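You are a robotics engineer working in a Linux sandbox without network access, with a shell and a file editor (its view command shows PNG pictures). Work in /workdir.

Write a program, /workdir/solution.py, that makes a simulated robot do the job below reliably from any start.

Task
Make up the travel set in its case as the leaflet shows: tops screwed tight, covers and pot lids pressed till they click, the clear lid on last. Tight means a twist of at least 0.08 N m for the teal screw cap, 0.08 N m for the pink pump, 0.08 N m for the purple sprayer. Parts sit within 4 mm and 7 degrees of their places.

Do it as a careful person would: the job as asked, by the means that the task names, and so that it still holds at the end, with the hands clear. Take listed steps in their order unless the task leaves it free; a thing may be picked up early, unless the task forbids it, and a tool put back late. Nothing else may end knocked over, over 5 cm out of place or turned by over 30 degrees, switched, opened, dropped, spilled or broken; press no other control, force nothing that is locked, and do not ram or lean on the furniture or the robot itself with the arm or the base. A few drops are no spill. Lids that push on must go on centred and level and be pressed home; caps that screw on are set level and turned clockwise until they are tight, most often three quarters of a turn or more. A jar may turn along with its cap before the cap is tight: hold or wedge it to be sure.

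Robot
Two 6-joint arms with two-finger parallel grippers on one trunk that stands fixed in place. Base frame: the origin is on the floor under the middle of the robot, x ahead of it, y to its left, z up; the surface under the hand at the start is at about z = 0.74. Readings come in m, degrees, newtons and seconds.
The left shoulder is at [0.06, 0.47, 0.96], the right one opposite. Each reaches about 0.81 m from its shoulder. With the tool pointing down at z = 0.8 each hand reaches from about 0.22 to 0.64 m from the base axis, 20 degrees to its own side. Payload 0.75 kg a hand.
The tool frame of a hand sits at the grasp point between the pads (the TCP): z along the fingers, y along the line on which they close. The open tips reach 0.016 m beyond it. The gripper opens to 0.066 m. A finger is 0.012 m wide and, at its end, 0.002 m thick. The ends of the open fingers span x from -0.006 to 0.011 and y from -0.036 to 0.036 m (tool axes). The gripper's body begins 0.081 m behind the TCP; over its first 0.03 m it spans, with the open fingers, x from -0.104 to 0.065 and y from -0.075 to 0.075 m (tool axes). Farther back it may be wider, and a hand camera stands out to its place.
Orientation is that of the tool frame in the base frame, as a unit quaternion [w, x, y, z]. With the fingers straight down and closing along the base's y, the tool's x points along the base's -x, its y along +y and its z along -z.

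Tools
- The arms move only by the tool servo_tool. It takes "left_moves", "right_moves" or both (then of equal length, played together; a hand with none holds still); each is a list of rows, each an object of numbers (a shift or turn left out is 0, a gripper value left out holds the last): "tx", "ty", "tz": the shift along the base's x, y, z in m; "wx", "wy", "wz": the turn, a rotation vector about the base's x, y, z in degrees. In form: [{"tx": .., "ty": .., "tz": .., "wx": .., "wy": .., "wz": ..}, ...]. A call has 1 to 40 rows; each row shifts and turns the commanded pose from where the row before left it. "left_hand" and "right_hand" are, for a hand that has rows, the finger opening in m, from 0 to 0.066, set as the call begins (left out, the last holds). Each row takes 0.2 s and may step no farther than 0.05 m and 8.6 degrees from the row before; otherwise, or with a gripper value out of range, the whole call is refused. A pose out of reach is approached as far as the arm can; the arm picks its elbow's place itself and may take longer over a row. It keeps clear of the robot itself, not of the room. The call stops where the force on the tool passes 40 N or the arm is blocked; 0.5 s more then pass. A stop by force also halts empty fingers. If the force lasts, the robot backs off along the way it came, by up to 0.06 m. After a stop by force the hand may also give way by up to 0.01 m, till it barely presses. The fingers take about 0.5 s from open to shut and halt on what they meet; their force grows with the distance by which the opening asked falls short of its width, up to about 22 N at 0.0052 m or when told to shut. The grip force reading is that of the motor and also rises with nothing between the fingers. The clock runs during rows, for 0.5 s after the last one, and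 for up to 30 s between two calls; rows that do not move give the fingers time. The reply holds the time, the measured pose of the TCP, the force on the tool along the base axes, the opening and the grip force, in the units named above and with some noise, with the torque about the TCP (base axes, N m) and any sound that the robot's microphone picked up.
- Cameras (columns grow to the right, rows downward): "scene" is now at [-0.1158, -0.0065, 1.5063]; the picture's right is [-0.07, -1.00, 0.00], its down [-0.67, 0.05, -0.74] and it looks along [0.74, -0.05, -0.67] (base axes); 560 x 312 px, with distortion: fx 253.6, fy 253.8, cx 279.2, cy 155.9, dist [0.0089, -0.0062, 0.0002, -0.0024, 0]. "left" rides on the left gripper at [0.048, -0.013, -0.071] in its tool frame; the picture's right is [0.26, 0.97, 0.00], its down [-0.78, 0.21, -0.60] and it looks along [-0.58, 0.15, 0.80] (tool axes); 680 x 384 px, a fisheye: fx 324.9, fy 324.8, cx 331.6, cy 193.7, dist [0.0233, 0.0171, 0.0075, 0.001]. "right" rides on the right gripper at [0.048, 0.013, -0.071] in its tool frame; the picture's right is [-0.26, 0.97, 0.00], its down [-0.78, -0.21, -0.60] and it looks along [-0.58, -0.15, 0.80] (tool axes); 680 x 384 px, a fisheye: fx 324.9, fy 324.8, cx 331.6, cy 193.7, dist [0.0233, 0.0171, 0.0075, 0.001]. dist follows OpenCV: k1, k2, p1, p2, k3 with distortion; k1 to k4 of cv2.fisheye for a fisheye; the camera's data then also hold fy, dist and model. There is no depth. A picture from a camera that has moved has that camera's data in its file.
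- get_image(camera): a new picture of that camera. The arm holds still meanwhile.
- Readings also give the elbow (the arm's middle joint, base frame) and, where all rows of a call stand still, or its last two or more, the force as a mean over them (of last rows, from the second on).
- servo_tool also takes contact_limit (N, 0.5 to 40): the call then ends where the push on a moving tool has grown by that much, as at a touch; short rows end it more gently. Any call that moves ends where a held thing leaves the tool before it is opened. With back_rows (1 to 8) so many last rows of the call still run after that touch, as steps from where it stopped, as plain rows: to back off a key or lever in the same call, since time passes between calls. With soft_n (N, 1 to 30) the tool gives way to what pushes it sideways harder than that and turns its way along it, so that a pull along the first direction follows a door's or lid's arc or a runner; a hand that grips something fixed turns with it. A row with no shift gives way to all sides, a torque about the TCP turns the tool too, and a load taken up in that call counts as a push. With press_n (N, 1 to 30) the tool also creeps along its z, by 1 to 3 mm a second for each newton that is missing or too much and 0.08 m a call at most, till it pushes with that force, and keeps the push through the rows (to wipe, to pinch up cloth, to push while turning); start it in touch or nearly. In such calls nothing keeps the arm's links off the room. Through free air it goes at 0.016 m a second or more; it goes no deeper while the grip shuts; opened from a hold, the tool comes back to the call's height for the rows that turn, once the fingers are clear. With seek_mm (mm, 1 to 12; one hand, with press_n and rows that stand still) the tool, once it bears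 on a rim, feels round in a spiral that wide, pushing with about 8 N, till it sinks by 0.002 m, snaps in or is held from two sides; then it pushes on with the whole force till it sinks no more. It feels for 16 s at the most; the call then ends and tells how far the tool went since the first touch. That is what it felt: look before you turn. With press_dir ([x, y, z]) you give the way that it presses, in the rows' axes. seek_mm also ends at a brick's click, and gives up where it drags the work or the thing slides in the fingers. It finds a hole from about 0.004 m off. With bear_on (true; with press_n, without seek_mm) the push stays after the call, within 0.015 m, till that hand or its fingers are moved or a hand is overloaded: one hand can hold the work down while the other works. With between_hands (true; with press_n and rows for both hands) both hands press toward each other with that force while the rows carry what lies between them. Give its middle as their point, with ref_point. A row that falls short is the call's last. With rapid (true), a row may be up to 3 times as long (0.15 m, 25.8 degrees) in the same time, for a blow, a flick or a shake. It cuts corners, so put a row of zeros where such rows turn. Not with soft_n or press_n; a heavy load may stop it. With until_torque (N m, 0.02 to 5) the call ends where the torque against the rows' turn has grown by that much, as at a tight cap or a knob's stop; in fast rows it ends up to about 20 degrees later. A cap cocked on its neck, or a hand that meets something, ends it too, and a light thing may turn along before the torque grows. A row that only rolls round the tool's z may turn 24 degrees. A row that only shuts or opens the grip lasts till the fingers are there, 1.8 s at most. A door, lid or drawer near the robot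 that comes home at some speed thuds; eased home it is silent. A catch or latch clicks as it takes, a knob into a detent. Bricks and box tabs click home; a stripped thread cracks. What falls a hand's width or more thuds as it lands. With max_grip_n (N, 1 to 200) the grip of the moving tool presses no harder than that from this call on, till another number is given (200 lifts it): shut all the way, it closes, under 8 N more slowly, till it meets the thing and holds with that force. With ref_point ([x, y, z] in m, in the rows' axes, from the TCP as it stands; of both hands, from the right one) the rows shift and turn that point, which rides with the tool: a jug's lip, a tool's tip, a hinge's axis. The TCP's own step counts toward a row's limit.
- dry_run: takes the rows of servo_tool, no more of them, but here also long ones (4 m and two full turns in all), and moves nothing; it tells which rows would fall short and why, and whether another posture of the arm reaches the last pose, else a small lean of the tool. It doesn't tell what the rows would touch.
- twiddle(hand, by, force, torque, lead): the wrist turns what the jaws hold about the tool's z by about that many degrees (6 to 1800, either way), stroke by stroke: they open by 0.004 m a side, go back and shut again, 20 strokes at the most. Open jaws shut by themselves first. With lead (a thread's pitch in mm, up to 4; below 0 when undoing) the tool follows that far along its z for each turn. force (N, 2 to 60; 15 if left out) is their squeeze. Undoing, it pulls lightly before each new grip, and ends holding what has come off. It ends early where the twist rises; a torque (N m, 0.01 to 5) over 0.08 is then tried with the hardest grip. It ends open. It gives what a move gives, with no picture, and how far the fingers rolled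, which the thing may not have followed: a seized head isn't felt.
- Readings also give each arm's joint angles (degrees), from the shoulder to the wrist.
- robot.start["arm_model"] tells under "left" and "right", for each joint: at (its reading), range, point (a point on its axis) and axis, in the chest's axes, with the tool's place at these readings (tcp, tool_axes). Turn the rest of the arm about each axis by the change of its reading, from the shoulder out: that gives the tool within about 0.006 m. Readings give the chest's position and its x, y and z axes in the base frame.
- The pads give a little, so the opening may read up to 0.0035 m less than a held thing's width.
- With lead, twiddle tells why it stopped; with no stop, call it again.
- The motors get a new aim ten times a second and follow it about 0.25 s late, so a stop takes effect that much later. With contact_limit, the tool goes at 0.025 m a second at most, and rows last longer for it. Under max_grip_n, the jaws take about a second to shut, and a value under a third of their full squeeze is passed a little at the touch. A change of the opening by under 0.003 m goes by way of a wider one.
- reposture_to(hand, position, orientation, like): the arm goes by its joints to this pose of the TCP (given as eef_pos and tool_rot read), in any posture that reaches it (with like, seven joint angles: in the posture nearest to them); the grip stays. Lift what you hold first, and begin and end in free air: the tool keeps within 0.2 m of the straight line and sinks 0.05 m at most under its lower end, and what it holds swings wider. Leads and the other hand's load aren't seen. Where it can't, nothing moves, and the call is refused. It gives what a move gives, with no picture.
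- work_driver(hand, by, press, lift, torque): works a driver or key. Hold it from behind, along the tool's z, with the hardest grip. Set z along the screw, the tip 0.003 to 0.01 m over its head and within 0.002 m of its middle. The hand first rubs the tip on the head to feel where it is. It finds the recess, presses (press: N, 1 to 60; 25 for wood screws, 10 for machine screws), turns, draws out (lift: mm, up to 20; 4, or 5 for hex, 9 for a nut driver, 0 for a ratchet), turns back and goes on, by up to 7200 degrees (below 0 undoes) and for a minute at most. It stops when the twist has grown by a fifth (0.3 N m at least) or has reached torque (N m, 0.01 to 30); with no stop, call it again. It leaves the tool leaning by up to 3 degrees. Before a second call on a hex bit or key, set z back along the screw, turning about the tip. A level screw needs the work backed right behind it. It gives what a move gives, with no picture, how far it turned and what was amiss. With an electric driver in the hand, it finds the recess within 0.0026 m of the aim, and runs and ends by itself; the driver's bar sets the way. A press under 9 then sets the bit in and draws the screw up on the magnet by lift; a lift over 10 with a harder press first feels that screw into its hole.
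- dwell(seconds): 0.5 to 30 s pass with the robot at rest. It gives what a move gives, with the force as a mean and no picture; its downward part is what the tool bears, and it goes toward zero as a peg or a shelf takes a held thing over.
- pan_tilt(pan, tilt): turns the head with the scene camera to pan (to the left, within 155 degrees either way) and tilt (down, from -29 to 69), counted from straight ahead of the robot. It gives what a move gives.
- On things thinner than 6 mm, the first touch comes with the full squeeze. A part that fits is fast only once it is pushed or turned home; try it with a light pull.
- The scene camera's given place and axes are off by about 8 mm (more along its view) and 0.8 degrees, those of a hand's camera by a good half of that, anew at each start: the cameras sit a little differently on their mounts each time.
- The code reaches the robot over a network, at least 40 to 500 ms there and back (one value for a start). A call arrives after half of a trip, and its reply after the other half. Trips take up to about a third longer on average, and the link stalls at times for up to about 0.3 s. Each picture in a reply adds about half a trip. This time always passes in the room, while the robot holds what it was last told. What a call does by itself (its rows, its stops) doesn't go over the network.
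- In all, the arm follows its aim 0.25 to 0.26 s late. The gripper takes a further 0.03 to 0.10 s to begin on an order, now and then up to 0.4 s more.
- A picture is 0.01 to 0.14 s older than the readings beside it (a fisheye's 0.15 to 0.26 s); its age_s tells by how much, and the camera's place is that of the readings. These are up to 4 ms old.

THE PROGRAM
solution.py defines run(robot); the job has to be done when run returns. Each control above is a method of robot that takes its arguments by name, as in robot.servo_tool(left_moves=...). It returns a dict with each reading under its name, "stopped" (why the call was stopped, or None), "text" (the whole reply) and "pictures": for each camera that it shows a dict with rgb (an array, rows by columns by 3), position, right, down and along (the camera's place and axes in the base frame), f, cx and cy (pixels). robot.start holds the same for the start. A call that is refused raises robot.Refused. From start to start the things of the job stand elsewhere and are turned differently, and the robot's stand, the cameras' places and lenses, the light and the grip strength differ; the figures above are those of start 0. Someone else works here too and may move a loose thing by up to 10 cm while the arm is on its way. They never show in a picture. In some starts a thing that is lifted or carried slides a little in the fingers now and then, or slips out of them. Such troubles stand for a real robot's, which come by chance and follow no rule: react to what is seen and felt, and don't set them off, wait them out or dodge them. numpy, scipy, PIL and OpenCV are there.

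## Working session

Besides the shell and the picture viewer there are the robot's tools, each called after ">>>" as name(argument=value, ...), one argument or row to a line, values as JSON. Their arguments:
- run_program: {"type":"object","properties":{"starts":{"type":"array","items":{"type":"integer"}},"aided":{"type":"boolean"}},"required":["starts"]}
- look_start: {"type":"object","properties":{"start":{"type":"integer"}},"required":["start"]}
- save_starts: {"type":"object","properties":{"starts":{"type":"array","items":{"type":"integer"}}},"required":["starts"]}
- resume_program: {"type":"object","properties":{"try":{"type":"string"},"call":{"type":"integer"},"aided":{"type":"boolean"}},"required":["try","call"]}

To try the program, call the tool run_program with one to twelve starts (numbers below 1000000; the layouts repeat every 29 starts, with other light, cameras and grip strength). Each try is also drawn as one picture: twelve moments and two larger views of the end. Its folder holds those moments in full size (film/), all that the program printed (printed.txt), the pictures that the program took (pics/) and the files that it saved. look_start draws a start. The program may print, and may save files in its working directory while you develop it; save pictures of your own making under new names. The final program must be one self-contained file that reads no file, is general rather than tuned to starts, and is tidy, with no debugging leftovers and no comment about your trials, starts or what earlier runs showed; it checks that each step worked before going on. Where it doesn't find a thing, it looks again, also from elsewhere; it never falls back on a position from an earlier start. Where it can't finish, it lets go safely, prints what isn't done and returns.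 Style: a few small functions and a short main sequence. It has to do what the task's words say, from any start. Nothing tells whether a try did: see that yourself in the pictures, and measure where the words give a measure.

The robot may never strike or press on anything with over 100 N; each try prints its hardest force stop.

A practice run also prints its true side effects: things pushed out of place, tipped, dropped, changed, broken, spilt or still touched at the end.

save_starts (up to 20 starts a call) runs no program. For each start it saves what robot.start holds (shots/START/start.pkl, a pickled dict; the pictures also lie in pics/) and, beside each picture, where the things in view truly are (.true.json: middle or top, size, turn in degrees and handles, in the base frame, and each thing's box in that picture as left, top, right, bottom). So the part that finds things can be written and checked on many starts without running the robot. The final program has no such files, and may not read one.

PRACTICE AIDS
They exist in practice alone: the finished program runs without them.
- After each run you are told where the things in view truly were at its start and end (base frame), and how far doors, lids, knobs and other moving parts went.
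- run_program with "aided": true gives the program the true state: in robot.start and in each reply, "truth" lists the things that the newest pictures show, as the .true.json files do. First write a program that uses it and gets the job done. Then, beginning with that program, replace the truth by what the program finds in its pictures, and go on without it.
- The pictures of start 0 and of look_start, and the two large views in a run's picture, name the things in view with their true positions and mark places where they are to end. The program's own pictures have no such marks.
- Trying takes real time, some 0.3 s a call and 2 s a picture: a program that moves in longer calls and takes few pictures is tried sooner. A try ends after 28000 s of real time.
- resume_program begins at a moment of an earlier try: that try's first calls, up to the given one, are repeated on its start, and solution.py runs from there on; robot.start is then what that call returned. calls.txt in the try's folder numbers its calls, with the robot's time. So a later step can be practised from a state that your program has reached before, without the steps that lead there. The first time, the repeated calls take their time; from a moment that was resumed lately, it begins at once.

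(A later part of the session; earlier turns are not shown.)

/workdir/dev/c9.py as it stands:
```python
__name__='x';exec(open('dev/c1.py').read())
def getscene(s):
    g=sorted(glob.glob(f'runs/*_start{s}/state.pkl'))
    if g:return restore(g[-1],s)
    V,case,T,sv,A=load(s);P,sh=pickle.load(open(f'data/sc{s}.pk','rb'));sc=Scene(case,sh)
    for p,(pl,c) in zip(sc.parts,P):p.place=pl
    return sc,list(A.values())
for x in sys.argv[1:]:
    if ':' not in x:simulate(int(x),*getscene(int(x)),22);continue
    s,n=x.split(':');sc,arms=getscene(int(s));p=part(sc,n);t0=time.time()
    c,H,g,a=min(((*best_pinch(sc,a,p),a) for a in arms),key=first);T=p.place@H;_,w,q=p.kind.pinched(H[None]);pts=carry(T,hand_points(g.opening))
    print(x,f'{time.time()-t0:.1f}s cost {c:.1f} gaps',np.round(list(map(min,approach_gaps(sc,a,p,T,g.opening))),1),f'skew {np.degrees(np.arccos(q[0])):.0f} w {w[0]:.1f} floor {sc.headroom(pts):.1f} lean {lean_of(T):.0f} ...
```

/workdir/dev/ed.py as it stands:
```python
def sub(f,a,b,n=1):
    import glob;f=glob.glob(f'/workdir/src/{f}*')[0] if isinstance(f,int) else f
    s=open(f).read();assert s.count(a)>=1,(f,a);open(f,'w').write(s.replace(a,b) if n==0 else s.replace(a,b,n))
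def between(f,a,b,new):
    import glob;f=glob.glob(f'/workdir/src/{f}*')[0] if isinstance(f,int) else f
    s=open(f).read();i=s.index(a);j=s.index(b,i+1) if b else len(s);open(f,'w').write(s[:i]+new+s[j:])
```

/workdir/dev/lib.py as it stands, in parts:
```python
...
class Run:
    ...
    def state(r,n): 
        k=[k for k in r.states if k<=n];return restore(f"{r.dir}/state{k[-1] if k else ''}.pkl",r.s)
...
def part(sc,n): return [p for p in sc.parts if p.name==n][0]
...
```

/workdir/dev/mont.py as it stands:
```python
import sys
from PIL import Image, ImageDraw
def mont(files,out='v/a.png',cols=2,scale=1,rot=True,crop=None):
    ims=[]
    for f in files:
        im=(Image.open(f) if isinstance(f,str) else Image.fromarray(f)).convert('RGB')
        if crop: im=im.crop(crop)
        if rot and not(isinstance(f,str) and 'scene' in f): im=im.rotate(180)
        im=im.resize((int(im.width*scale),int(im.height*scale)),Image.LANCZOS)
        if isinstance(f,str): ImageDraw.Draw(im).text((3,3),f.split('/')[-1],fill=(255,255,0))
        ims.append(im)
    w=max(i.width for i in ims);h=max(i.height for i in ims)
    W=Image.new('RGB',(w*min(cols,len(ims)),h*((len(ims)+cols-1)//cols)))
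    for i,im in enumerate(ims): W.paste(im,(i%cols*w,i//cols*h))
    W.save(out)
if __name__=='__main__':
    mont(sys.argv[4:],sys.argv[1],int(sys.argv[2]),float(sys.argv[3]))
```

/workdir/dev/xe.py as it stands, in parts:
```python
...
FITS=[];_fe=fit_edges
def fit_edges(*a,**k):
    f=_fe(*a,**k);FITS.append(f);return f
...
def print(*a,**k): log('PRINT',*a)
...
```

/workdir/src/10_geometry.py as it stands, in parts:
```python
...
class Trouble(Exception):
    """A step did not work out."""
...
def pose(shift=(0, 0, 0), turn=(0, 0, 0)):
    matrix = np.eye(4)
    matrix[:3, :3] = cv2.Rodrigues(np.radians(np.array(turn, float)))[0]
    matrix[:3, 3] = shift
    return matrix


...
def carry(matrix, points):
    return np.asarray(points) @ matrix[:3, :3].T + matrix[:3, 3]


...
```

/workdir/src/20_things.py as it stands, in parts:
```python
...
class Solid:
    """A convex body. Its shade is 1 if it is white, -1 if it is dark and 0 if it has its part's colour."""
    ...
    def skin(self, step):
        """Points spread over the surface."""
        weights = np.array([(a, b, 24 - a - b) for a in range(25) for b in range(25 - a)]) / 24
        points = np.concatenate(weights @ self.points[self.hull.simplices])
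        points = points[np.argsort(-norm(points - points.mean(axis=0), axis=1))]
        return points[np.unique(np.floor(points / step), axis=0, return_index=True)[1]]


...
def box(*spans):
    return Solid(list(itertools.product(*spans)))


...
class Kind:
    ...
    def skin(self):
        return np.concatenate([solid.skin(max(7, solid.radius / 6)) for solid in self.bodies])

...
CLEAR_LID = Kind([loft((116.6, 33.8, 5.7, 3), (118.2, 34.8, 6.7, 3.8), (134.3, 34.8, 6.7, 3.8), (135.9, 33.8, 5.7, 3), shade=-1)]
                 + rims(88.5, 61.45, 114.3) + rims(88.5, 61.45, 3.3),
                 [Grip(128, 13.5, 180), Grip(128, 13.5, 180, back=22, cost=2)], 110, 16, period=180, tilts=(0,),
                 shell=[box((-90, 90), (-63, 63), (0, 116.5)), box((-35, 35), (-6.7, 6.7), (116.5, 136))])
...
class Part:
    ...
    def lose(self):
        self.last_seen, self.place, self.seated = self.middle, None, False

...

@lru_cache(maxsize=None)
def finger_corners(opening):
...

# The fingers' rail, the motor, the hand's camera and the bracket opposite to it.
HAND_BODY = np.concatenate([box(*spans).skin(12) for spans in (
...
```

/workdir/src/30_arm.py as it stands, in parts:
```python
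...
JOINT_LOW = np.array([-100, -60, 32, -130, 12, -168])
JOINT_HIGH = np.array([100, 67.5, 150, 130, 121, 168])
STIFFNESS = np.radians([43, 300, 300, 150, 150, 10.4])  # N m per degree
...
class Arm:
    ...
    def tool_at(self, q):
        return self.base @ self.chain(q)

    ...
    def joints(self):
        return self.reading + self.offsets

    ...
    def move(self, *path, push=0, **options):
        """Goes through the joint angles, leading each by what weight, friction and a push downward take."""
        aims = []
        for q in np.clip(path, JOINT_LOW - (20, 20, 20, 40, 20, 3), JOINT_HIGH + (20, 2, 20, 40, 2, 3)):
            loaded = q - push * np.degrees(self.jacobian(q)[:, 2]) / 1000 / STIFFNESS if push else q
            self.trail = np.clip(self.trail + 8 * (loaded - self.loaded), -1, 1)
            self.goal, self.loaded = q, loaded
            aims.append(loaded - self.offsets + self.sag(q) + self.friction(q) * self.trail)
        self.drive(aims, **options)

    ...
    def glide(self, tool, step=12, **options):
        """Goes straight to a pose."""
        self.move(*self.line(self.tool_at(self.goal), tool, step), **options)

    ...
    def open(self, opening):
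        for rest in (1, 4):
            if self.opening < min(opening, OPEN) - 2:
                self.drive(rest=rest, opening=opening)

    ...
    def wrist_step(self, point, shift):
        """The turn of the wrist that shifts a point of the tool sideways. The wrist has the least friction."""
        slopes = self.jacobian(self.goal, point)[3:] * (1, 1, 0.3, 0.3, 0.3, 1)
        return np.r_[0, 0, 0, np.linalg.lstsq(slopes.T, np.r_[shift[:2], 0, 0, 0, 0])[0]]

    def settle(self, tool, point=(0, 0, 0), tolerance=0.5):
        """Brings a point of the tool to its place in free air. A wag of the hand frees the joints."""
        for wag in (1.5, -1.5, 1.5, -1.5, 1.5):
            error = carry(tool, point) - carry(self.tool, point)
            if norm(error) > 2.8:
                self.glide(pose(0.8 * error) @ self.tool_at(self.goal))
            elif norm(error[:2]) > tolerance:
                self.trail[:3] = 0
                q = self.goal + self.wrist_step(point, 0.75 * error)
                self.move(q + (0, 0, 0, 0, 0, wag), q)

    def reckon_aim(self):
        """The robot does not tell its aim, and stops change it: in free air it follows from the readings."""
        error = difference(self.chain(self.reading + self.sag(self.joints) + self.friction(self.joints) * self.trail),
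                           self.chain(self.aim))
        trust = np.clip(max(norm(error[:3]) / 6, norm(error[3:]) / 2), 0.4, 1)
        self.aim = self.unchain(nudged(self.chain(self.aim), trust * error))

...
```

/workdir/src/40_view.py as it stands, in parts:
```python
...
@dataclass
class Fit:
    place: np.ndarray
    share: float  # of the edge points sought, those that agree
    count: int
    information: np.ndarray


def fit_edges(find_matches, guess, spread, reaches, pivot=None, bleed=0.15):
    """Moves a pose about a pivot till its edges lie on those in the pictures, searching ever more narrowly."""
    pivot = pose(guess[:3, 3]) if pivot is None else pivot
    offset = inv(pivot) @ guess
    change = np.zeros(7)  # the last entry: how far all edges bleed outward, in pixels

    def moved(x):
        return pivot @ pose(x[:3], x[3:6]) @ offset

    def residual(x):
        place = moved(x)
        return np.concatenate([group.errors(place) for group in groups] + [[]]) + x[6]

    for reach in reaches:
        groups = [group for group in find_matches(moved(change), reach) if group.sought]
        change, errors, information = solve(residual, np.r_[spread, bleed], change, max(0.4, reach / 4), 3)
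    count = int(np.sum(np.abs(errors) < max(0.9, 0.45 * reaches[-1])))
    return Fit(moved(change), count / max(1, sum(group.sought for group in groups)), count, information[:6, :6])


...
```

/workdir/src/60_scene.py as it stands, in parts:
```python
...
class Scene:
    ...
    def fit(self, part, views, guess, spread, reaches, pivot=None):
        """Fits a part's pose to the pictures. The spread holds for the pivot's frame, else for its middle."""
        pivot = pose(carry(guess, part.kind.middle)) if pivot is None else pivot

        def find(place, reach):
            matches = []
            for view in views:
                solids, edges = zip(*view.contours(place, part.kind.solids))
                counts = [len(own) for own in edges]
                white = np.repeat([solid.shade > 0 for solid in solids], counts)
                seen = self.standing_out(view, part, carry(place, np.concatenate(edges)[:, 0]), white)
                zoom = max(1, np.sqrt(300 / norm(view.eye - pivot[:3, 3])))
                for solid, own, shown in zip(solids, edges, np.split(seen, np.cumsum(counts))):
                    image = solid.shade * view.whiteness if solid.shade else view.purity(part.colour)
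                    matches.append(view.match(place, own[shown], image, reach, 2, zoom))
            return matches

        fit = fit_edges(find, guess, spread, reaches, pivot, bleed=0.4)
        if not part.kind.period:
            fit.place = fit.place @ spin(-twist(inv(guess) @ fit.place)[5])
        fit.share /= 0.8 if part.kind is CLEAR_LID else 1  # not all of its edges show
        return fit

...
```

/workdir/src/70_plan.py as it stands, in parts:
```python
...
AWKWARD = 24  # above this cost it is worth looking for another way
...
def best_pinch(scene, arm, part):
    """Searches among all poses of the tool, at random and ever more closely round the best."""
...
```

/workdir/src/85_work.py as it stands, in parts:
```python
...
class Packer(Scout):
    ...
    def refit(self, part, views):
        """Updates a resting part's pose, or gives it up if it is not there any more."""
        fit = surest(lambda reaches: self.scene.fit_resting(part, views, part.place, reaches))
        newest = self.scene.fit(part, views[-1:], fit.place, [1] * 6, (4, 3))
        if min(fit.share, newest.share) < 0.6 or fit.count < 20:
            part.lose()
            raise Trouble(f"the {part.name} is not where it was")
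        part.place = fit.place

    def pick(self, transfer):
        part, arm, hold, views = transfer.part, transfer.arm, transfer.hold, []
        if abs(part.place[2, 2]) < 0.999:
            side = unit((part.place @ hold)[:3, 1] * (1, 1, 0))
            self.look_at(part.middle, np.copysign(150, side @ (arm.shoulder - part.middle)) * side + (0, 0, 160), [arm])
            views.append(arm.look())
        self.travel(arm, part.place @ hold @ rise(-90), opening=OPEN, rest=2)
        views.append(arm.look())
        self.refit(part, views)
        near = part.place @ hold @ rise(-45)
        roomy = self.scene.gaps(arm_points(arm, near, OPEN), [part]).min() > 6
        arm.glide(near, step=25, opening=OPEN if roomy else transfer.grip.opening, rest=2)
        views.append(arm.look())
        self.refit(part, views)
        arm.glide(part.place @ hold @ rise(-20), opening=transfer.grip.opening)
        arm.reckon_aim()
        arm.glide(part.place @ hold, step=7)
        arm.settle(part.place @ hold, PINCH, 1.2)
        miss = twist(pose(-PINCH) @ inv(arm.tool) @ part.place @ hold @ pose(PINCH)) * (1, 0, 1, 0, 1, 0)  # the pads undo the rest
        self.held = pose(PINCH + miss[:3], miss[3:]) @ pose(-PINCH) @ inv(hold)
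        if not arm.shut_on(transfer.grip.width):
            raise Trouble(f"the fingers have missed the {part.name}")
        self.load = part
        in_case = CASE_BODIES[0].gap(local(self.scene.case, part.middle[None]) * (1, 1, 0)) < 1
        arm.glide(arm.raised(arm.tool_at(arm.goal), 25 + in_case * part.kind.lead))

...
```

```bash
cd /workdir; python - <<'E'
exec(open('dev/ed.py').read())
sub(30,"np.array([100, 67.5, 150","np.array([100, 69, 150")
sub(30,"JOINT_HIGH + (20, 2, 20, 40, 2, 3)","JOINT_HIGH + (20, 1.5, 20, 40, 2, 3)")
between(30,"    def settle(","    def reckon_aim",'''    def settle(self, tool, point, tolerance):
        """Brings a point of the tool to its place, but does not force it. A wag of the hand frees the joints."""
        for wag in (1.5, -1.5, 1.5, -1.5, 1.5):
            error, goal = carry(tool, point) - carry(self.tool, point), self.tool_at(self.goal)
            if norm(carry(goal, point) + 0.8 * error - carry(tool, point)) > 8:
                break
            if norm(error) > 2.8 or error[2] < -1.5:
                self.glide(pose(0.8 * error) @ goal)
            elif norm(error[:2]) > tolerance:
                self.trail[:3] = 0
                q = self.goal + self.wrist_step(point, 0.6 * error)
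                self.move(q + (0, 0, 0, 0, 0, wag), q)

''')
between(20,"# The fingers' rail, the motor","@lru_cache",'''# The fingers' rail, the motor, the bracket beside it and the hand's camera.
HAND_BODY = np.concatenate([solid.skin(12) for solid in (
    box((-18, 18), (-75, 75), (-97, -72)), box((-37, 22), (-28, 28), (-235, -84)), box((-128, -35), (-25, 25), (-146, -95)),
    Solid([(x, y, z) for x, z in ((20, -86), (20, -77), (50, -67), (65, -80), (56, -92)) for y in (-26, 26)]))])


''')
between(40,'''class Fit:''','''def fit_edges''','''class Fit:
    place: np.ndarray
    sought: int  # edge points that should show
    count: int  # those that agree
    information: np.ndarray

    @property
    def share(self):
        return self.count / max(1, self.sought)


''')
sub(40,"Fit(moved(change), count / max(1, sum(group.sought for group in groups)), count,","Fit(moved(change), sum(group.sought for group in groups), count,")
sub(60,"        fit.share /= 0.8 if part.kind is CLEAR_LID else 1  # not all of its edges show\n","")
between(85,"        if min(fit.share, newest.share)","    def pick",'''        if any(each.share < 0.6 and each.sought > 25 for each in (fit, newest)):
            part.lose()
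            raise Trouble(f"the {part.name} is not where it was")
        if fit.count > 25:
            part.place = fit.place

''')
sub(85,"        if abs(part.place[2, 2]) < 0.999:\n","        if abs(part.place[2, 2]) < 0.999 or transfer.cost > AWKWARD:\n")
E
python dev/c9.py "7:teal screw cap"; grep -h -A4 "pick clear" runs/03[35]*/log.txt | grep -oE " [01]\.[0-9]+/[0-9]+ " | tr '\n' ' '; grep "==" runs/035_start7/log.txt | sed -n 4,6p
cat > dev/k9.py <<'E'
exec(open('dev/lib.py').read())
r=Run('035_start7');sc,arms=r.state(190);a=arms[1];p=part(sc,'teal screw cap');P=p.place.copy()
for q in sc.parts:
    if q is not p and not q.seated:q.place=None
for dx in(-30,-5,15):
    o=[]
    for dy in(-60,-30,0,25,50,75):
        p.place=pose((dx,dy,8*(dx<-20)))@P;o.append(round(best_pinch(sc,a,p)[0],1))
    print(627+dx,np.array(o))
E
python dev/k9.py
```

```text
7:teal screw cap 2.7s cost 9.3 gaps [ 1.8  3.1  8.9 12. ] skew 22 w 27.1 floor 2.5 lean 26 at [ 3.  0. 12.] axial -0.25 strain 3.0
 1.20/557   1.19/1074   1.23/295   1.10/504   1.11/1007   1.21/231   1.20/506   1.20/1011   1.25/302   1.20/574   1.19/1090   1.22/289   1.20/421   1.17/796   1.20/262   1.19/494   1.19/1001   1.24/290   1.21/581   1.21/540   1.21/267   1.18/418   1.19/413   1.22/278   1.11/535   1.12/524   1.23/287   1.19/513   1.20/512   1.23/289  289 == teal screw cap call 179
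332 == teal screw cap call 198
364 == teal screw cap call 209
597 [ 3.6 10.3 21.5 10.5  5.3  4. ]
622 [ 2.1  5.4 11.1 13.3  9.4 20.8]
642 [ 1.7  2.5  4.  17.5 40.6  inf]
```

```bash
cd /workdir && wc -l src/* && cat dev/mk && cat src/10_geometry.py src/20_things.py src/30_arm.py
```

```text
  104 src/10_geometry.py
  303 src/20_things.py
  201 src/30_arm.py
  225 src/40_view.py
  111 src/50_calibrate.py
  278 src/60_scene.py
  269 src/70_plan.py
  101 src/80_look.py
  244 src/85_work.py
    7 src/90_main.py
 1843 total
#!/bin/bash
# mk [verbose] [resume tuple] [stop lambda]
cd /workdir; (cat src/*.py; echo; echo "VERBOSE=${1:-1};RESUME=${2:-None};STOP=${3:-None}"; cat dev/xd.py dev/xe.py) > solution.py; python -c "import runpy,os;os.chdir('/tmp');runpy.run_path('/workdir/solution.py')"
"""Makes up the travel set in its case, in the leaflet's order.

Lengths are in mm and angles in degrees; poses are 4x4 matrices. The arms' readings are
calibrated against the case first, so that cameras and fingers share one accurate frame.
"""
import itertools
import re
from contextlib import contextmanager, suppress
from copy import copy
from dataclasses import dataclass, replace
from functools import cached_property, lru_cache
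from operator import itemgetter

import cv2
import numpy as np
from numpy.linalg import inv, norm
from scipy import ndimage
from scipy.sparse.csgraph import dijkstra
from scipy.spatial import ConvexHull
from scipy.spatial.transform import Rotation

first = itemgetter(0)


class Trouble(Exception):
    """A step did not work out."""


# ---------------------------------------------------------------- geometry

def pose(shift=(0, 0, 0), turn=(0, 0, 0)):
    matrix = np.eye(4)
    matrix[:3, :3] = cv2.Rodrigues(np.radians(np.array(turn, float)))[0]
    matrix[:3, 3] = shift
    return matrix


def spin(angle):
    return pose(turn=(0, 0, angle))


def pitch(angle):
    return pose(turn=(0, angle, 0))


def rise(height):
    return pose((0, 0, height))


def twist(matrix):
    """Shift and rotation vector of a pose."""
    turn = cv2.Rodrigues(np.ascontiguousarray(matrix[:3, :3]))[0].ravel()
    return np.r_[matrix[:3, 3], np.degrees(turn)]


def nudged(matrix, change):
    """The pose shifted, and turned about its own origin, along the outer axes."""
    result = pose(matrix[:3, 3] + change[:3], change[3:6])
    result[:3, :3] = result[:3, :3] @ matrix[:3, :3]
    return result


def difference(goal, start):
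    """The change that nudges start to goal."""
    return np.r_[goal[:3, 3] - start[:3, 3], twist(goal @ inv(start))[3:]]


def carry(matrix, points):
    return np.asarray(points) @ matrix[:3, :3].T + matrix[:3, 3]


def local(matrix, points):
    """The points as seen from the pose."""
    return (points - matrix[:3, 3]) @ matrix[:3, :3]


def unit(vectors):
    return vectors / (norm(vectors, axis=-1, keepdims=True) + 1e-12)


def heading(vector):
    return np.degrees(np.arctan2(vector[..., 1], vector[..., 0]))


def tilt(vector):
    """Angle from straight up."""
    return np.degrees(np.arctan2(norm(vector[..., :2], axis=-1), vector[..., 2]))


def solve(residual, spread, start=None, scale=np.inf, rounds=4):
    """Robust Gauss-Newton with a prior of the given spread about zero.

    Returns the solution, its residuals and its information matrix."""
    prior = np.diag(1 / np.square(np.array(spread, float)))
    x = np.zeros(len(spread)) if start is None else start
    for _ in range(rounds):
        error = residual(x)
        slopes = np.array([(residual(x + step) - error) / 0.01 for step in np.eye(len(x)) * 0.01])
        weighted = slopes / (1 + (error / scale) ** 2)
        information = weighted @ slopes.T + prior
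        x = x - np.linalg.solve(information, weighted @ error + prior @ x)
    return x, residual(x), information


# ---------------------------------------------------------------- shapes

TABLE, FELT, DECK = 740.0, 748.0, 780.0  # heights of the table, the board and the case's white top


def outline(half_x, half_y, radius=0, at=(0, 0, 0), step=3.0, inward=False):
    """Edges (rows of point, tangent, outward) round a level rectangle with rounded corners."""
    rows = []
    for quarter, signs in enumerate(((1, 1), (-1, 1), (-1, -1), (1, -1))):
        corner = np.r_[np.multiply(signs, (half_x - radius, half_y - radius)), 0] + at
        side = 2 * ((half_y if quarter % 2 else half_x) - radius)
        arc, straight = (np.arange(0.5, round(n / step)) / max(1, round(n / step)) for n in (1.57 * radius, side))
        for turned, gone in [(t, 0) for t in arc] + [(1, t) for t in straight]:
            outward, tangent = spin(90 * (quarter + turned))[:3, :2].T
            rows.append((corner + radius * outward + gone * side * tangent, tangent, -outward if inward else outward))
    return np.array(rows)


def segment(start, end, outward, count):
    return np.array([(point, unit(np.subtract(end, start)), outward) for point in np.linspace(start, end, count)])


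class Solid:
    """A convex body. Its shade is 1 if it is white, -1 if it is dark and 0 if it has its part's colour."""

    def __init__(self, points, shade=0):
        self.points, self.shade = np.array(points, float), shade
        self.hull = ConvexHull(self.points)
        planes = np.unique(self.hull.equations.round(4), axis=0)
        self.normals, self.offsets = planes[:, :3], planes[:, 3]
        self.low, self.high = self.points.min(axis=0), self.points.max(axis=0)
        self.middle, self.radius = (self.low + self.high) / 2, norm(self.high - self.low) / 2

    def gap(self, points, far=20):
        """How near the nearest of the points comes."""
        near = points[np.all((points > self.low - far) & (points < self.high + far), axis=1)]
        return (near @ self.normals.T + self.offsets).max(axis=1).min(initial=far)

    def met(self, eye, points, margin):
        """At what share of their length the lines from the eye to the points enter the body (inf if never)."""
        lines, shares = points - eye, np.full(len(points), np.inf)
        near = norm(self.middle - eye) ** 2 - (unit(lines) @ (self.middle - eye)) ** 2 < (self.radius + 1) ** 2
        rates = lines[near] @ self.normals.T + 1e-12
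        crossings = (margin - self.normals @ eye - self.offsets) / rates
        enter, leave = np.where(rates < 0, crossings, 0).max(axis=1), np.where(rates > 0, crossings, np.inf).min(axis=1)
        shares[near] = np.where(enter < leave, enter, np.inf)
        return shares

    def exits(self, points, ways):
        """How far on lines through the points leave the body (-inf if they miss it), and how squarely."""
        rates = ways @ self.normals.T + 1e-12
        crossings = -(points @ self.normals.T + self.offsets) / rates
        enter, leave = np.where(rates < 0, crossings, -np.inf).max(axis=1), np.where(rates > 0, crossings, np.inf)
        face = np.arange(len(points)), leave.argmin(axis=1)
        return np.where(enter < leave[face], leave[face], -np.inf), rates[face]

    def contour(self, eye, step):
        """The edges that bound the body as the eye sees it."""
        rays = self.points - eye
        local = rays @ np.linalg.svd(unit(rays).mean(axis=0)[None])[2].T
        ring = self.points[cv2.convexHull((local[:, 1:] / local[:, :1]).astype(np.float32), returnPoints=False)[:, 0]]
        sides = np.roll(ring, -1, axis=0) - ring
        ends = np.cumsum(norm(sides, axis=1))
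        stations = np.arange(step / 2, ends[-1], step)
        index = np.searchsorted(ends, stations)
        tangents = unit(sides[index])
        points = ring[index] + sides[index] + tangents * (stations - ends[index])[:, None]
        return np.stack([points, tangents, unit(points - points.mean(axis=0))], axis=1)

    def skin(self, step):
        """Points spread over the surface."""
        weights = np.array([(a, b, 24 - a - b) for a in range(25) for b in range(25 - a)]) / 24
        points = np.concatenate(weights @ self.points[self.hull.simplices])
        points = points[np.argsort(-norm(points - points.mean(axis=0), axis=1))]
        return points[np.unique(np.floor(points / step), axis=0, return_index=True)[1]]


def ring(height, half_x, half_y, radius):
    angles = np.radians(np.add.outer((0, 90, 180, 270), np.linspace(0.01, 89.99, 10))).ravel()
    spokes = np.c_[np.cos(angles), np.sin(angles)]
    return np.c_[np.sign(spokes) * (half_x - radius, half_y - radius) + radius * spokes, np.full(40, height)]


def loft(*rings, shade=0):
    return Solid(np.concatenate([ring(*measures) for measures in rings]), shade)


def drum(radius, bottom, top, shade=0):
    return loft((bottom, radius, radius, radius), (top, radius, radius, radius), shade=shade)


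def box(*spans):
    return Solid(list(itertools.product(*spans)))


def rims(half_x, half_y, height):
    """The bright beads round the clear lid."""
    return [Solid(carry(spin(90 * side) @ pose((out, 0, height), (90, 0, 0)), drum(1.2, 6 - half, half - 6).points[::4]), 1)
            for side, (out, half) in enumerate([(half_x, half_y), (half_y, half_x)] * 2)]


OPEN, PINCH = 66.0, np.array([3.5, 0, 9])  # the widest opening; the point of the tool that holds a part


def hold_at(height, bearing, angle, back=0):
    """The tool's pose on a part, at that angle to the part's axis."""
    return rise(height) @ spin(bearing) @ pose((-back * np.sign(angle), 0, 0), (0, 180 - angle, 0)) @ pose(-PINCH)


@dataclass
class Grip:
    """Where a part can be gripped."""
    height: float
    width: float
    step: int = 15  # between the directions from which it can be
    back: float = 0  # how far off the axis, toward the hand
    cost: float = 0
    play: float = 12  # between the open fingers

    @property
    def opening(self):
        return self.width + self.play


@dataclass(eq=False)
class Kind:
    """A sort of part. Its frame has z along its axis, from the rim that it is set down with."""
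    solids: list  # what shows of it
    grips: list
    lead: float  # from this height over its seat it must go straight down
    entry: float  # at this height the close fit begins
    slack: float = 0  # this much is left to be screwed or pressed
    period: int = 0  # the turn after which it is the same; 0 if it is round
    tilts: tuple = (0, 90, 180)  # at which it can rest
    shell: list = None  # the room it takes up, if that is more than shows

    @property
    def bodies(self):
        return self.shell or self.solids

    @property
    def middle(self):
        return self.solids[0].middle

    @property
    def turned_over(self):
        return rise(self.solids[-1].high[2]) @ pitch(180)

    @cached_property
    def corners(self):
        return np.concatenate([solid.points for solid in self.bodies])

    @cached_property
    def skin(self):
        return np.concatenate([solid.skin(max(7, solid.radius / 6)) for solid in self.bodies])

    @cached_property
    def holds(self):
        """The ways to hold it: each a grip with those poses of the tool that come to the same."""
        ways = []
        for grip, angle in itertools.product(self.grips, range(-120, 121, 10)):
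            period = self.period or grip.step
            hand = carry(hold_at(grip.height, 0, angle, grip.back), hand_points(grip.opening))
            if min(solid.gap(hand) for solid in self.bodies) > 3:
                ways += [(grip, [hold_at(grip.height, bearing, angle, grip.back) for bearing in range(start, 360, period)])
                         for start in range(0, period, grip.step)]
        return [grip for grip, _ in ways], np.array([tools for _, tools in ways])

    def pinched(self, holds):
        """For any poses of the tool on it: each centred, the width between the fingertips, and how squarely they meet it."""
        tips = np.array([(holds @ (x, 0, z, 1))[:, :3] for x, z in ((1.5, 14), (5.5, 14), (3.5, 10.5))])
        exits = np.array([[[solid.exits(tip, side * holds[:, :3, 1]) for tip in tips] for side in (1, -1)] for solid in self.bodies])
        reach, squareness = np.take_along_axis(exits, exits[None, :, :, :, :1].argmax(axis=1), 0)[0].clip(-99).transpose(2, 0, 1, 3)
        (left, right), even = reach.max(axis=1), (np.ptp(reach, axis=1) < 2.5).all(axis=0) & (reach > -99).all(axis=(0, 1))
        centred = holds.copy()
        centred[:, :3, 3] += holds[:, :3, 1] * (left - right)[:, None] / 2
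        return centred, left + right, squareness.mean(axis=1).min(axis=0) * even

    def resting(self, spot, angle, yaw):
        """Its pose when it rests with its middle over the spot."""
        turned = spin(yaw) @ pitch(angle) @ pose(-self.middle)
        return pose(spot) @ rise(-carry(turned, self.corners)[:, 2].min()) @ turned


BOTTLE = Kind([loft((0, 16.6, 16.6, 5.4), (1.5, 17.4, 17.4, 6.2), (61.7, 17.4, 17.4, 6.2), (64.8, 16.4, 16.4, 6.7)),
               drum(8.7, 64.8, 84)], [Grip(50, 35, 90), Grip(77, 17.5, 30, cost=4)], 26, 26, period=360, tilts=(0, 90))
CAP = Kind([drum(12.9, 0, 17.9)], [Grip(11, 26)], 15, 15, 6)
PUMP = Kind([drum(12.9, 0, 17.5), drum(9.6, 17.5, 24.3), drum(6.5, 30.5, 40.8, 1), drum(1.6, -47.8, 0, 1)],
            [Grip(10, 26), Grip(-14, 3.2, cost=5), Grip(-30, 3.2, cost=7)], 63, 15, 6, tilts=(88, 105))
COVER = Kind([loft((0, 12.85, 12.85, 12.85), (26, 12.85, 12.85, 12.85), (28, 11.5, 11.5, 11.5))], [Grip(17, 26)], 24, 7, 1.5)
POT = Kind([drum(19.6, 0, 30.5), drum(16.7, 30.5, 39.6)], [Grip(26.5, 39)], 14, 14)
POT_LID = Kind([drum(19.7, 0, 15.8)], [Grip(10.5, 39)], 9, 9, 1.5)
CLEAR_LID = Kind([loft((116.6, 33.8, 5.7, 3), (118.2, 34.8, 6.7, 3.8), (134.3, 34.8, 6.7, 3.8), (135.9, 33.8, 5.7, 3), shade=-1)]
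                 + rims(88.5, 61.45, 114.3) + rims(88.5, 61.45, 3.3),
                 [Grip(128, 13.5, 180), Grip(128, 13.5, 180, back=22, cost=2)], 110, 16, period=180, tilts=(0,),
                 shell=[box((-90, 90), (-63, 63), (0, 116.5)), box((-35, 35), (-6.7, 6.7), (116.5, 136))])


@dataclass(eq=False)
class Part:
    name: str
    colour: str
    kind: Kind
    seat: np.ndarray  # where it belongs, in the case's frame
    base: object = None  # the part that it goes on
    place: np.ndarray = None  # where it is, if that is known
    last_seen: np.ndarray = None
    failures: tuple = ()  # poses of the tool at which its handling went wrong
    turned: float = 0  # how far it has been screwed
    doubtful: bool = False
    seated: bool = False
    fast: bool = False  # screwed tight, clicked home or all the way down

    @property
    def middle(self):
        return carry(self.place, self.kind.middle)

    def lose(self):
        self.last_seen, self.place, self.seated = self.middle, None, False

    @contextmanager
    def supposed_at(self, place):
        actual, self.place = self.place, place
        yield
        self.place = actual


def leaflet():
    """The parts in the order of the leaflet's steps. The bottles' labels face the pots."""
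    square, circular = {"teal": 56, "pink": 0, "purple": -56}, {"yellow": 32, "green": -32}
    steps = [(colour, "bottle", BOTTLE, (27, y, -26)) for colour, y in square.items()]
    steps += [("teal", "screw cap", CAP, (27, 56, 43)), ("pink", "pump", PUMP, (27, 0, 43)), ("purple", "sprayer", PUMP, (27, -56, 43))]
    steps += [(colour, "cover", COVER, (27, square[colour], 60.5)) for colour in ("pink", "purple")]
    steps += [(colour, "pot", POT, (-29, y, -14)) for colour, y in circular.items()]
    steps += [(colour, "pot lid", POT_LID, (-29, y, 17)) for colour, y in circular.items()]
    parts, topmost = [], {}
    for colour, name, kind, at in steps:
        topmost[colour] = Part(f"{colour} {name}", colour, kind, pose(at, (0, 0, 180)), topmost.get(colour))
        parts.append(topmost[colour])
    return parts + [Part("clear lid", "navy", CLEAR_LID, pose((0, 0, -16), (0, 0, 90)))]


# The case's frame: middle of its white top, x from the pots toward the bottles.
CASE_CUTOUTS = ([(18.05, 18.05, 6, (27, y, 0)) for y in (-56, 0, 56)]
                + [(3.7, 17.8, 0, (51.2, y, 0)) for y in (-56, 0, 56)]
                + [(20.2, 20.2, 20.2, (-29, y, 0)) for y in (-32, 32)]
                + [(7, 7, 0, (-29, y, 0)) for y in (-67.2, 67.2)])
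CASE_EDGES = np.concatenate([outline(59.05, 86.05)] + [outline(*cutout, inward=True) for cutout in CASE_CUTOUTS])
CASE_BODIES = [box((-59, 59), (-86, 86), (-16, 0)), box((-65, 65), (-92, 92), (-32, -16))]
CASE_MARKS = {"teal": (51, 56), "pink": (51, 0), "purple": (51, -56), "yellow": (-29, 67), "green": (-29, -67)}

# In the felt board's frame: its rack, and the room to be left for the basket and the wall.
BOARD_HALVES = (155, 380)
FIXTURES = [box((94, 126), (-335, -225), (0, 54)), box((180, 420), (-660, -415), (-8, 95)), box((-300, 600), (620, 900), (-8, 700))]

# The leaflet on its stand, from the middle of its lower edge.
SHEET_EDGES = outline(148.5, 210, at=(148.5, 0, 0), step=12) @ pitch(62.5)[:3, :3]
SHEET_BODY = Solid([(x, y, z) for x, z in ((0, 0), (137, 263), (193, 0)) for y in (-210, 210)])
TRUNK = box((-300, 130), (-560, 560), (0, 1000))


def both_fingers(points, opening):
    """Points of one finger, given from its tip's inner face, set on either side of the tool."""
    shifted = np.add(points, (0, opening / 2, 0))
    return [shifted, shifted * (1, -1, 1)]


def finger_edges(opening):
    edges = np.concatenate([segment((0, 0.08, 15.8), (7, 0.08, 15.75), (0, 0, 1), 8),
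                            segment((-2.13, 0.28, 14), (-15.75, 3.98, -25), (-1, -1, 0), 20),
                            segment((8.88, 2.52, 14), (16.74, 19.52, -25), (1, 1, 0), 20)])
    edges[:, 0, 1] += opening / 2
    return np.concatenate([edges, edges * (1, -1, 1)])


FINGER = np.array([(8.5, 0, 16), (8.5, 1.7, 16), (-1.5, 0, 16), (-1.5, 1.7, 16), (19.5, 5.3, -39), (19.5, 25.6, -39),
                   (-25.5, 6.3, -52), (-25.5, 25, -52), (-20, 8, -75), (-20, 27, -75), (18, 8, -75), (18, 28, -75)])


@lru_cache(maxsize=None)
def finger_corners(opening):
    return np.concatenate(both_fingers(FINGER, opening))


def finger_pieces(opening):
    """The fingers as convex clouds of points, in the tool's frame."""
    wedge = np.concatenate([np.linspace(a, b, 5) for a, b in itertools.combinations(FINGER, 2)])
    circle = outline(10.5, 10.5, 10.5)[:, 0]
    knuckle = np.concatenate([np.c_[circle[:, 0] + 16.5, np.full(len(circle), y), circle[:, 1] - 50] for y in (5.8, 17, 28)])
    return both_fingers(wedge, opening) + both_fingers(knuckle, opening)


# The fingers' rail, the motor, the bracket beside it and the hand's camera.
HAND_BODY = np.concatenate([solid.skin(12) for solid in (
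    box((-18, 18), (-75, 75), (-97, -72)), box((-37, 22), (-28, 28), (-235, -84)), box((-128, -35), (-25, 25), (-146, -95)),
    Solid([(x, y, z) for x, z in ((20, -86), (20, -77), (50, -67), (65, -80), (56, -92)) for y in (-26, 26)]))])


@lru_cache(maxsize=None)
def hand_points(opening):
    return np.concatenate([HAND_BODY] + [Solid(piece).skin(8) for piece in finger_pieces(opening)])


# ---------------------------------------------------------------- the arms

ELBOW, FOREARM, HAND_LENGTH = np.array([59.55, 0, 300]), 300.0, 199.75
UPPER_ARM, ELBOW_OFFSET = norm(ELBOW), tilt(ELBOW)
REACH = 595
JOINT_LOW = np.array([-100, -60, 32, -130, 12, -168])
JOINT_HIGH = np.array([100, 69, 150, 130, 121, 168])
STIFFNESS = np.radians([43, 300, 300, 150, 150, 10.4])  # N m per degree
DOWN = pitch(180)


def hand_pose(place, bearing, lean=0, roll=0):
    """Fingers down, their tips then swung out by lean toward the bearing."""
    return pose(place, (0, 0, bearing)) @ pitch(180 - lean) @ spin(roll)


class Arm:
    """One arm with its camera. Joint angles and poses are true ones unless named as read."""

    def __init__(self, robot, side):
        self.robot, self.side = robot, side
        self.sense = -1 if side == "left" else 1
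        start = robot.start
        self.shoulder = np.round(1000 * np.add(start["chest position"], start["arm_model"][side]["point"][1]))
        self.base, self.offsets, self.balance = pose(self.shoulder), np.zeros(6), 1
        self.rest, self.clicked = hand_pose((300, self.shoulder[1], 1040), 0), False
        self.note(start)
        self.mount = inv(self.read_tool(self.reading)) @ camera_pose(start["pictures"][side])
        self.trail, self.goal, self.loaded = np.zeros(6), self.joints, self.joints
        self.aim = self.unchain(pose(self.chain(self.reading)[:3, 3] + (0, 0, 10)) @ DOWN)

    def chain(self, q):
        """The tool's pose from the shoulder."""
        elbow = spin(self.sense * q[0]) @ pitch(q[1]) @ pose(ELBOW, (0, q[2], 0))
        wrist = elbow @ pose((0, 0, FOREARM), (0, 0, self.sense * q[3])) @ pitch(q[4])
        return wrist @ pose((0, 0, HAND_LENGTH), (0, 0, self.sense * q[5]))

    def unchain(self, tools):
        """Joint angles for one or more poses from the shoulder; the arm is straight if it is too far."""
        wrist = tools[..., :3, 3] - HAND_LENGTH * tools[..., :3, 2]
        span = np.clip(norm(wrist, axis=-1), 10, UPPER_ARM + FOREARM - 0.01)
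        lift = np.degrees(np.arccos((UPPER_ARM ** 2 + span ** 2 - FOREARM ** 2) / (2 * UPPER_ARM * span)))
        bend = np.degrees(np.arccos((span ** 2 - UPPER_ARM ** 2 - FOREARM ** 2) / (2 * UPPER_ARM * FOREARM)))
        upper, lower = tilt(wrist) - lift - ELBOW_OFFSET, bend + ELBOW_OFFSET
        forearm = Rotation.from_euler("ZY", np.stack([heading(wrist), upper + lower], axis=-1), degrees=True)
        rest = forearm.inv().as_matrix() @ tools[..., :3, :3]
        return np.stack([self.sense * heading(wrist), upper, lower, self.sense * heading(rest[..., 2]),
                         tilt(rest[..., 2]), self.sense * heading(rest[..., 2, :] * (-1, 1, 1))], axis=-1)

    def tool_at(self, q):
        return self.base @ self.chain(q)

    def joints_for(self, tool):
        return self.unchain(inv(self.base) @ tool)

    def read_tool(self, reading):
        return pose(self.shoulder) @ self.chain(reading)

    @property
    def joints(self):
        return self.reading + self.offsets

    @property
    def tool(self):
        return self.tool_at(self.joints)

    @staticmethod
    def sag(q):
        """How far the aim has to lead each joint to bear the arm's weight."""
        upper, lower = np.sin(np.radians([q[1] + ELBOW_OFFSET, q[1] + q[2]]))
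        return np.array([0, -1.11 * upper - 0.75 * lower, -0.52 * lower, 0, 0, 0])

    def friction(self, q):
        """How far each joint trails its aim when it moves."""
        return np.array([0.25, 0.17 + 0.39 * abs(self.sag(q)[1]), 0.37, 0.08, 0.08, 0.38])

    def jacobian(self, q, point=(0, 0, 0)):
        """Shift and turn of a point of the tool (columns) for a degree of each joint (rows)."""
        here = self.tool_at(q) @ pose(point)
        return np.array([difference(self.tool_at(q + step) @ pose(point), here) for step in np.eye(6) / 100]) * 100

    def note(self, reply):
        rounded, place = np.delete(reply[self.side + "_joint angles"], 2), 1000 * np.array(reply[self.side + "_eef_pos"])
        self.reading = rounded + solve(lambda x: (self.read_tool(rounded + x)[:3, 3] - place) / 0.1, [0.03] * 6, rounds=1)[0]
        self.opening = 1000 * reply[self.side + "_grip_width"]
        self.clicked |= bool(re.search(r"heard:.*(snap|click)", reply["text"]))
        self.stopped = reply["stopped"]

    def rows_to(self, aim, pace):
        """Rows that take the aim there along a straight line of the joints."""
        count = 1
        while True:
            tools = [self.read_tool(q) for q in np.linspace(self.aim, aim, count + 1)]
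            steps = np.array([difference(b, a) for a, b in zip(tools, tools[1:])])
            excess = max(norm(steps[:, :3], axis=1).max() / pace, norm(steps[:, 3:], axis=1).max() / 8.4)
            if excess <= 1:
                self.aim = aim
                return list(steps / [1000, 1000, 1000, 1, 1, 1])
            count = max(count + 1, int(count * excess))

    def drive(self, aims=(), pace=48, opening=None, rest=0, **options):
        """Runs through the aims at so many mm a row, then stands still for so many rows."""
        lead = difference(self.chain(self.aim), self.chain(self.reading))
        steps = [step for aim in aims for step in self.rows_to(aim, pace)] + [np.zeros(6)] * rest
        rows = [dict(zip(("tx", "ty", "tz", "wx", "wy", "wz"), map(float, step))) for step in steps]
        if opening is not None:
            options[self.side + "_hand"] = min(opening, OPEN) / 1000
        for start in range(0, len(rows), 40):
            try:
                self.note(self.robot.servo_tool(**{self.side + "_moves": rows[start:start + 40]}, **options))
            except self.robot.Refused as refusal:
                self.stopped = f"a move was refused: {refusal}"
            if self.stopped:
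                self.aim = self.unchain(nudged(self.chain(self.reading), lead))
                self.goal = self.loaded = self.joints
                if "until_torque" not in options:
                    raise Trouble(self.stopped)
                return

    def move(self, *path, push=0, **options):
        """Goes through the joint angles, leading each by what weight, friction and a push downward take."""
        aims = []
        for q in np.clip(path, JOINT_LOW - (20, 20, 20, 40, 20, 3), JOINT_HIGH + (20, 1.5, 20, 40, 2, 3)):
            loaded = q - push * np.degrees(self.jacobian(q)[:, 2]) / 1000 / STIFFNESS if push else q
            self.trail = np.clip(self.trail + 8 * (loaded - self.loaded), -1, 1)
            self.goal, self.loaded = q, loaded
            aims.append(loaded - self.offsets + self.sag(q) + self.friction(q) * self.trail)
        self.drive(aims, **options)

    def line(self, start, end, step=20):
        change = difference(end, start)
        count = int(max(norm(change[:3]) / step, norm(change[3:]) / 7)) + 1
        return [self.joints_for(nudged(start, change * (k + 1) / count)) for k in range(count)]

    def glide(self, tool, step=12, **options):
        """Goes straight to a pose."""
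        self.move(*self.line(self.tool_at(self.goal), tool, step), **options)

    def lowered(self, depth):
        """The pose last asked for, but this far under where the tool is."""
        tool = self.tool_at(self.goal)
        return rise(self.tool[2, 3] - depth - tool[2, 3]) @ tool

    def open(self, opening):
        for rest in (1, 4):
            if self.opening < min(opening, OPEN) - 2:
                self.drive(rest=rest, opening=opening)

    def shut_on(self, width, force=200):
        """Tells whether the fingers have met something of about that width."""
        for rest in (1, 4):
            self.drive(rest=rest, opening=0, max_grip_n=force)
            if abs(self.opening + 1.5 - width) < min(4, 0.45 * width):
                return True
        return False

    def wrist_step(self, point, shift):
        """The turn of the wrist that shifts a point of the tool sideways. The wrist has the least friction."""
        slopes = self.jacobian(self.goal, point)[3:] * (1, 1, 0.3, 0.3, 0.3, 1)
        return np.r_[0, 0, 0, np.linalg.lstsq(slopes.T, np.r_[shift[:2], 0, 0, 0, 0])[0]]

    def settle(self, tool, point, tolerance):
        """Brings a point of the tool to its place, but does not force it. A wag of the hand frees the joints."""
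        for wag in (1.5, -1.5, 1.5, -1.5, 1.5):
            error, goal = carry(tool, point) - carry(self.tool, point), self.tool_at(self.goal)
            if norm(carry(goal, point) + 0.8 * error - carry(tool, point)) > 8:
                break
            if norm(error) > 2.8 or error[2] < -1.5:
                self.glide(pose(0.8 * error) @ goal)
            elif norm(error[:2]) > tolerance:
                self.trail[:3] = 0
                q = self.goal + self.wrist_step(point, 0.6 * error)
                self.move(q + (0, 0, 0, 0, 0, wag), q)

    def reckon_aim(self):
        """The robot does not tell its aim, and stops change it: in free air it follows from the readings."""
        error = difference(self.chain(self.reading + self.sag(self.joints) + self.friction(self.joints) * self.trail),
                           self.chain(self.aim))
        trust = np.clip(max(norm(error[:3]) / 6, norm(error[3:]) / 2), 0.4, 1)
        self.aim = self.unchain(nudged(self.chain(self.aim), trust * error))

    def raised(self, tool, height):
        """The pose so much higher, drawn in as far as the arm's reach demands."""
        wrist = carry(rise(height) @ tool, (0, 0, -HAND_LENGTH)) - self.base[:3, 3]
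        spare = np.sqrt(max(REACH ** 2 - wrist[2] ** 2, 0)) - norm(wrist[:2])
        return pose(min(spare, 0) * unit(wrist * (1, 1, 0))) @ rise(height) @ tool

    def strain(self, tools):
        """How awkward one or more poses are for the arm; inf if out of its range."""
        q = self.joints_for(tools)
        excess = [(58 - q[..., 2]) / 10, (28 - q[..., 4]) / 8, (abs(q[..., 3]) - 70) / 30, (abs(q[..., 5]) - 120) / 50]
        return np.where(np.all((q > JOINT_LOW) & (q < JOINT_HIGH), axis=-1), np.maximum(excess, 0).sum(axis=0), np.inf)

    def look(self):
        picture = self.robot.get_image(camera=self.side)["pictures"][self.side]
        view = View(picture, self.tool @ self.mount, self.balance)
        for piece in finger_pieces(self.opening):
            view.hidden |= view.cover(carry(self.tool, piece), 2)
        return view
```

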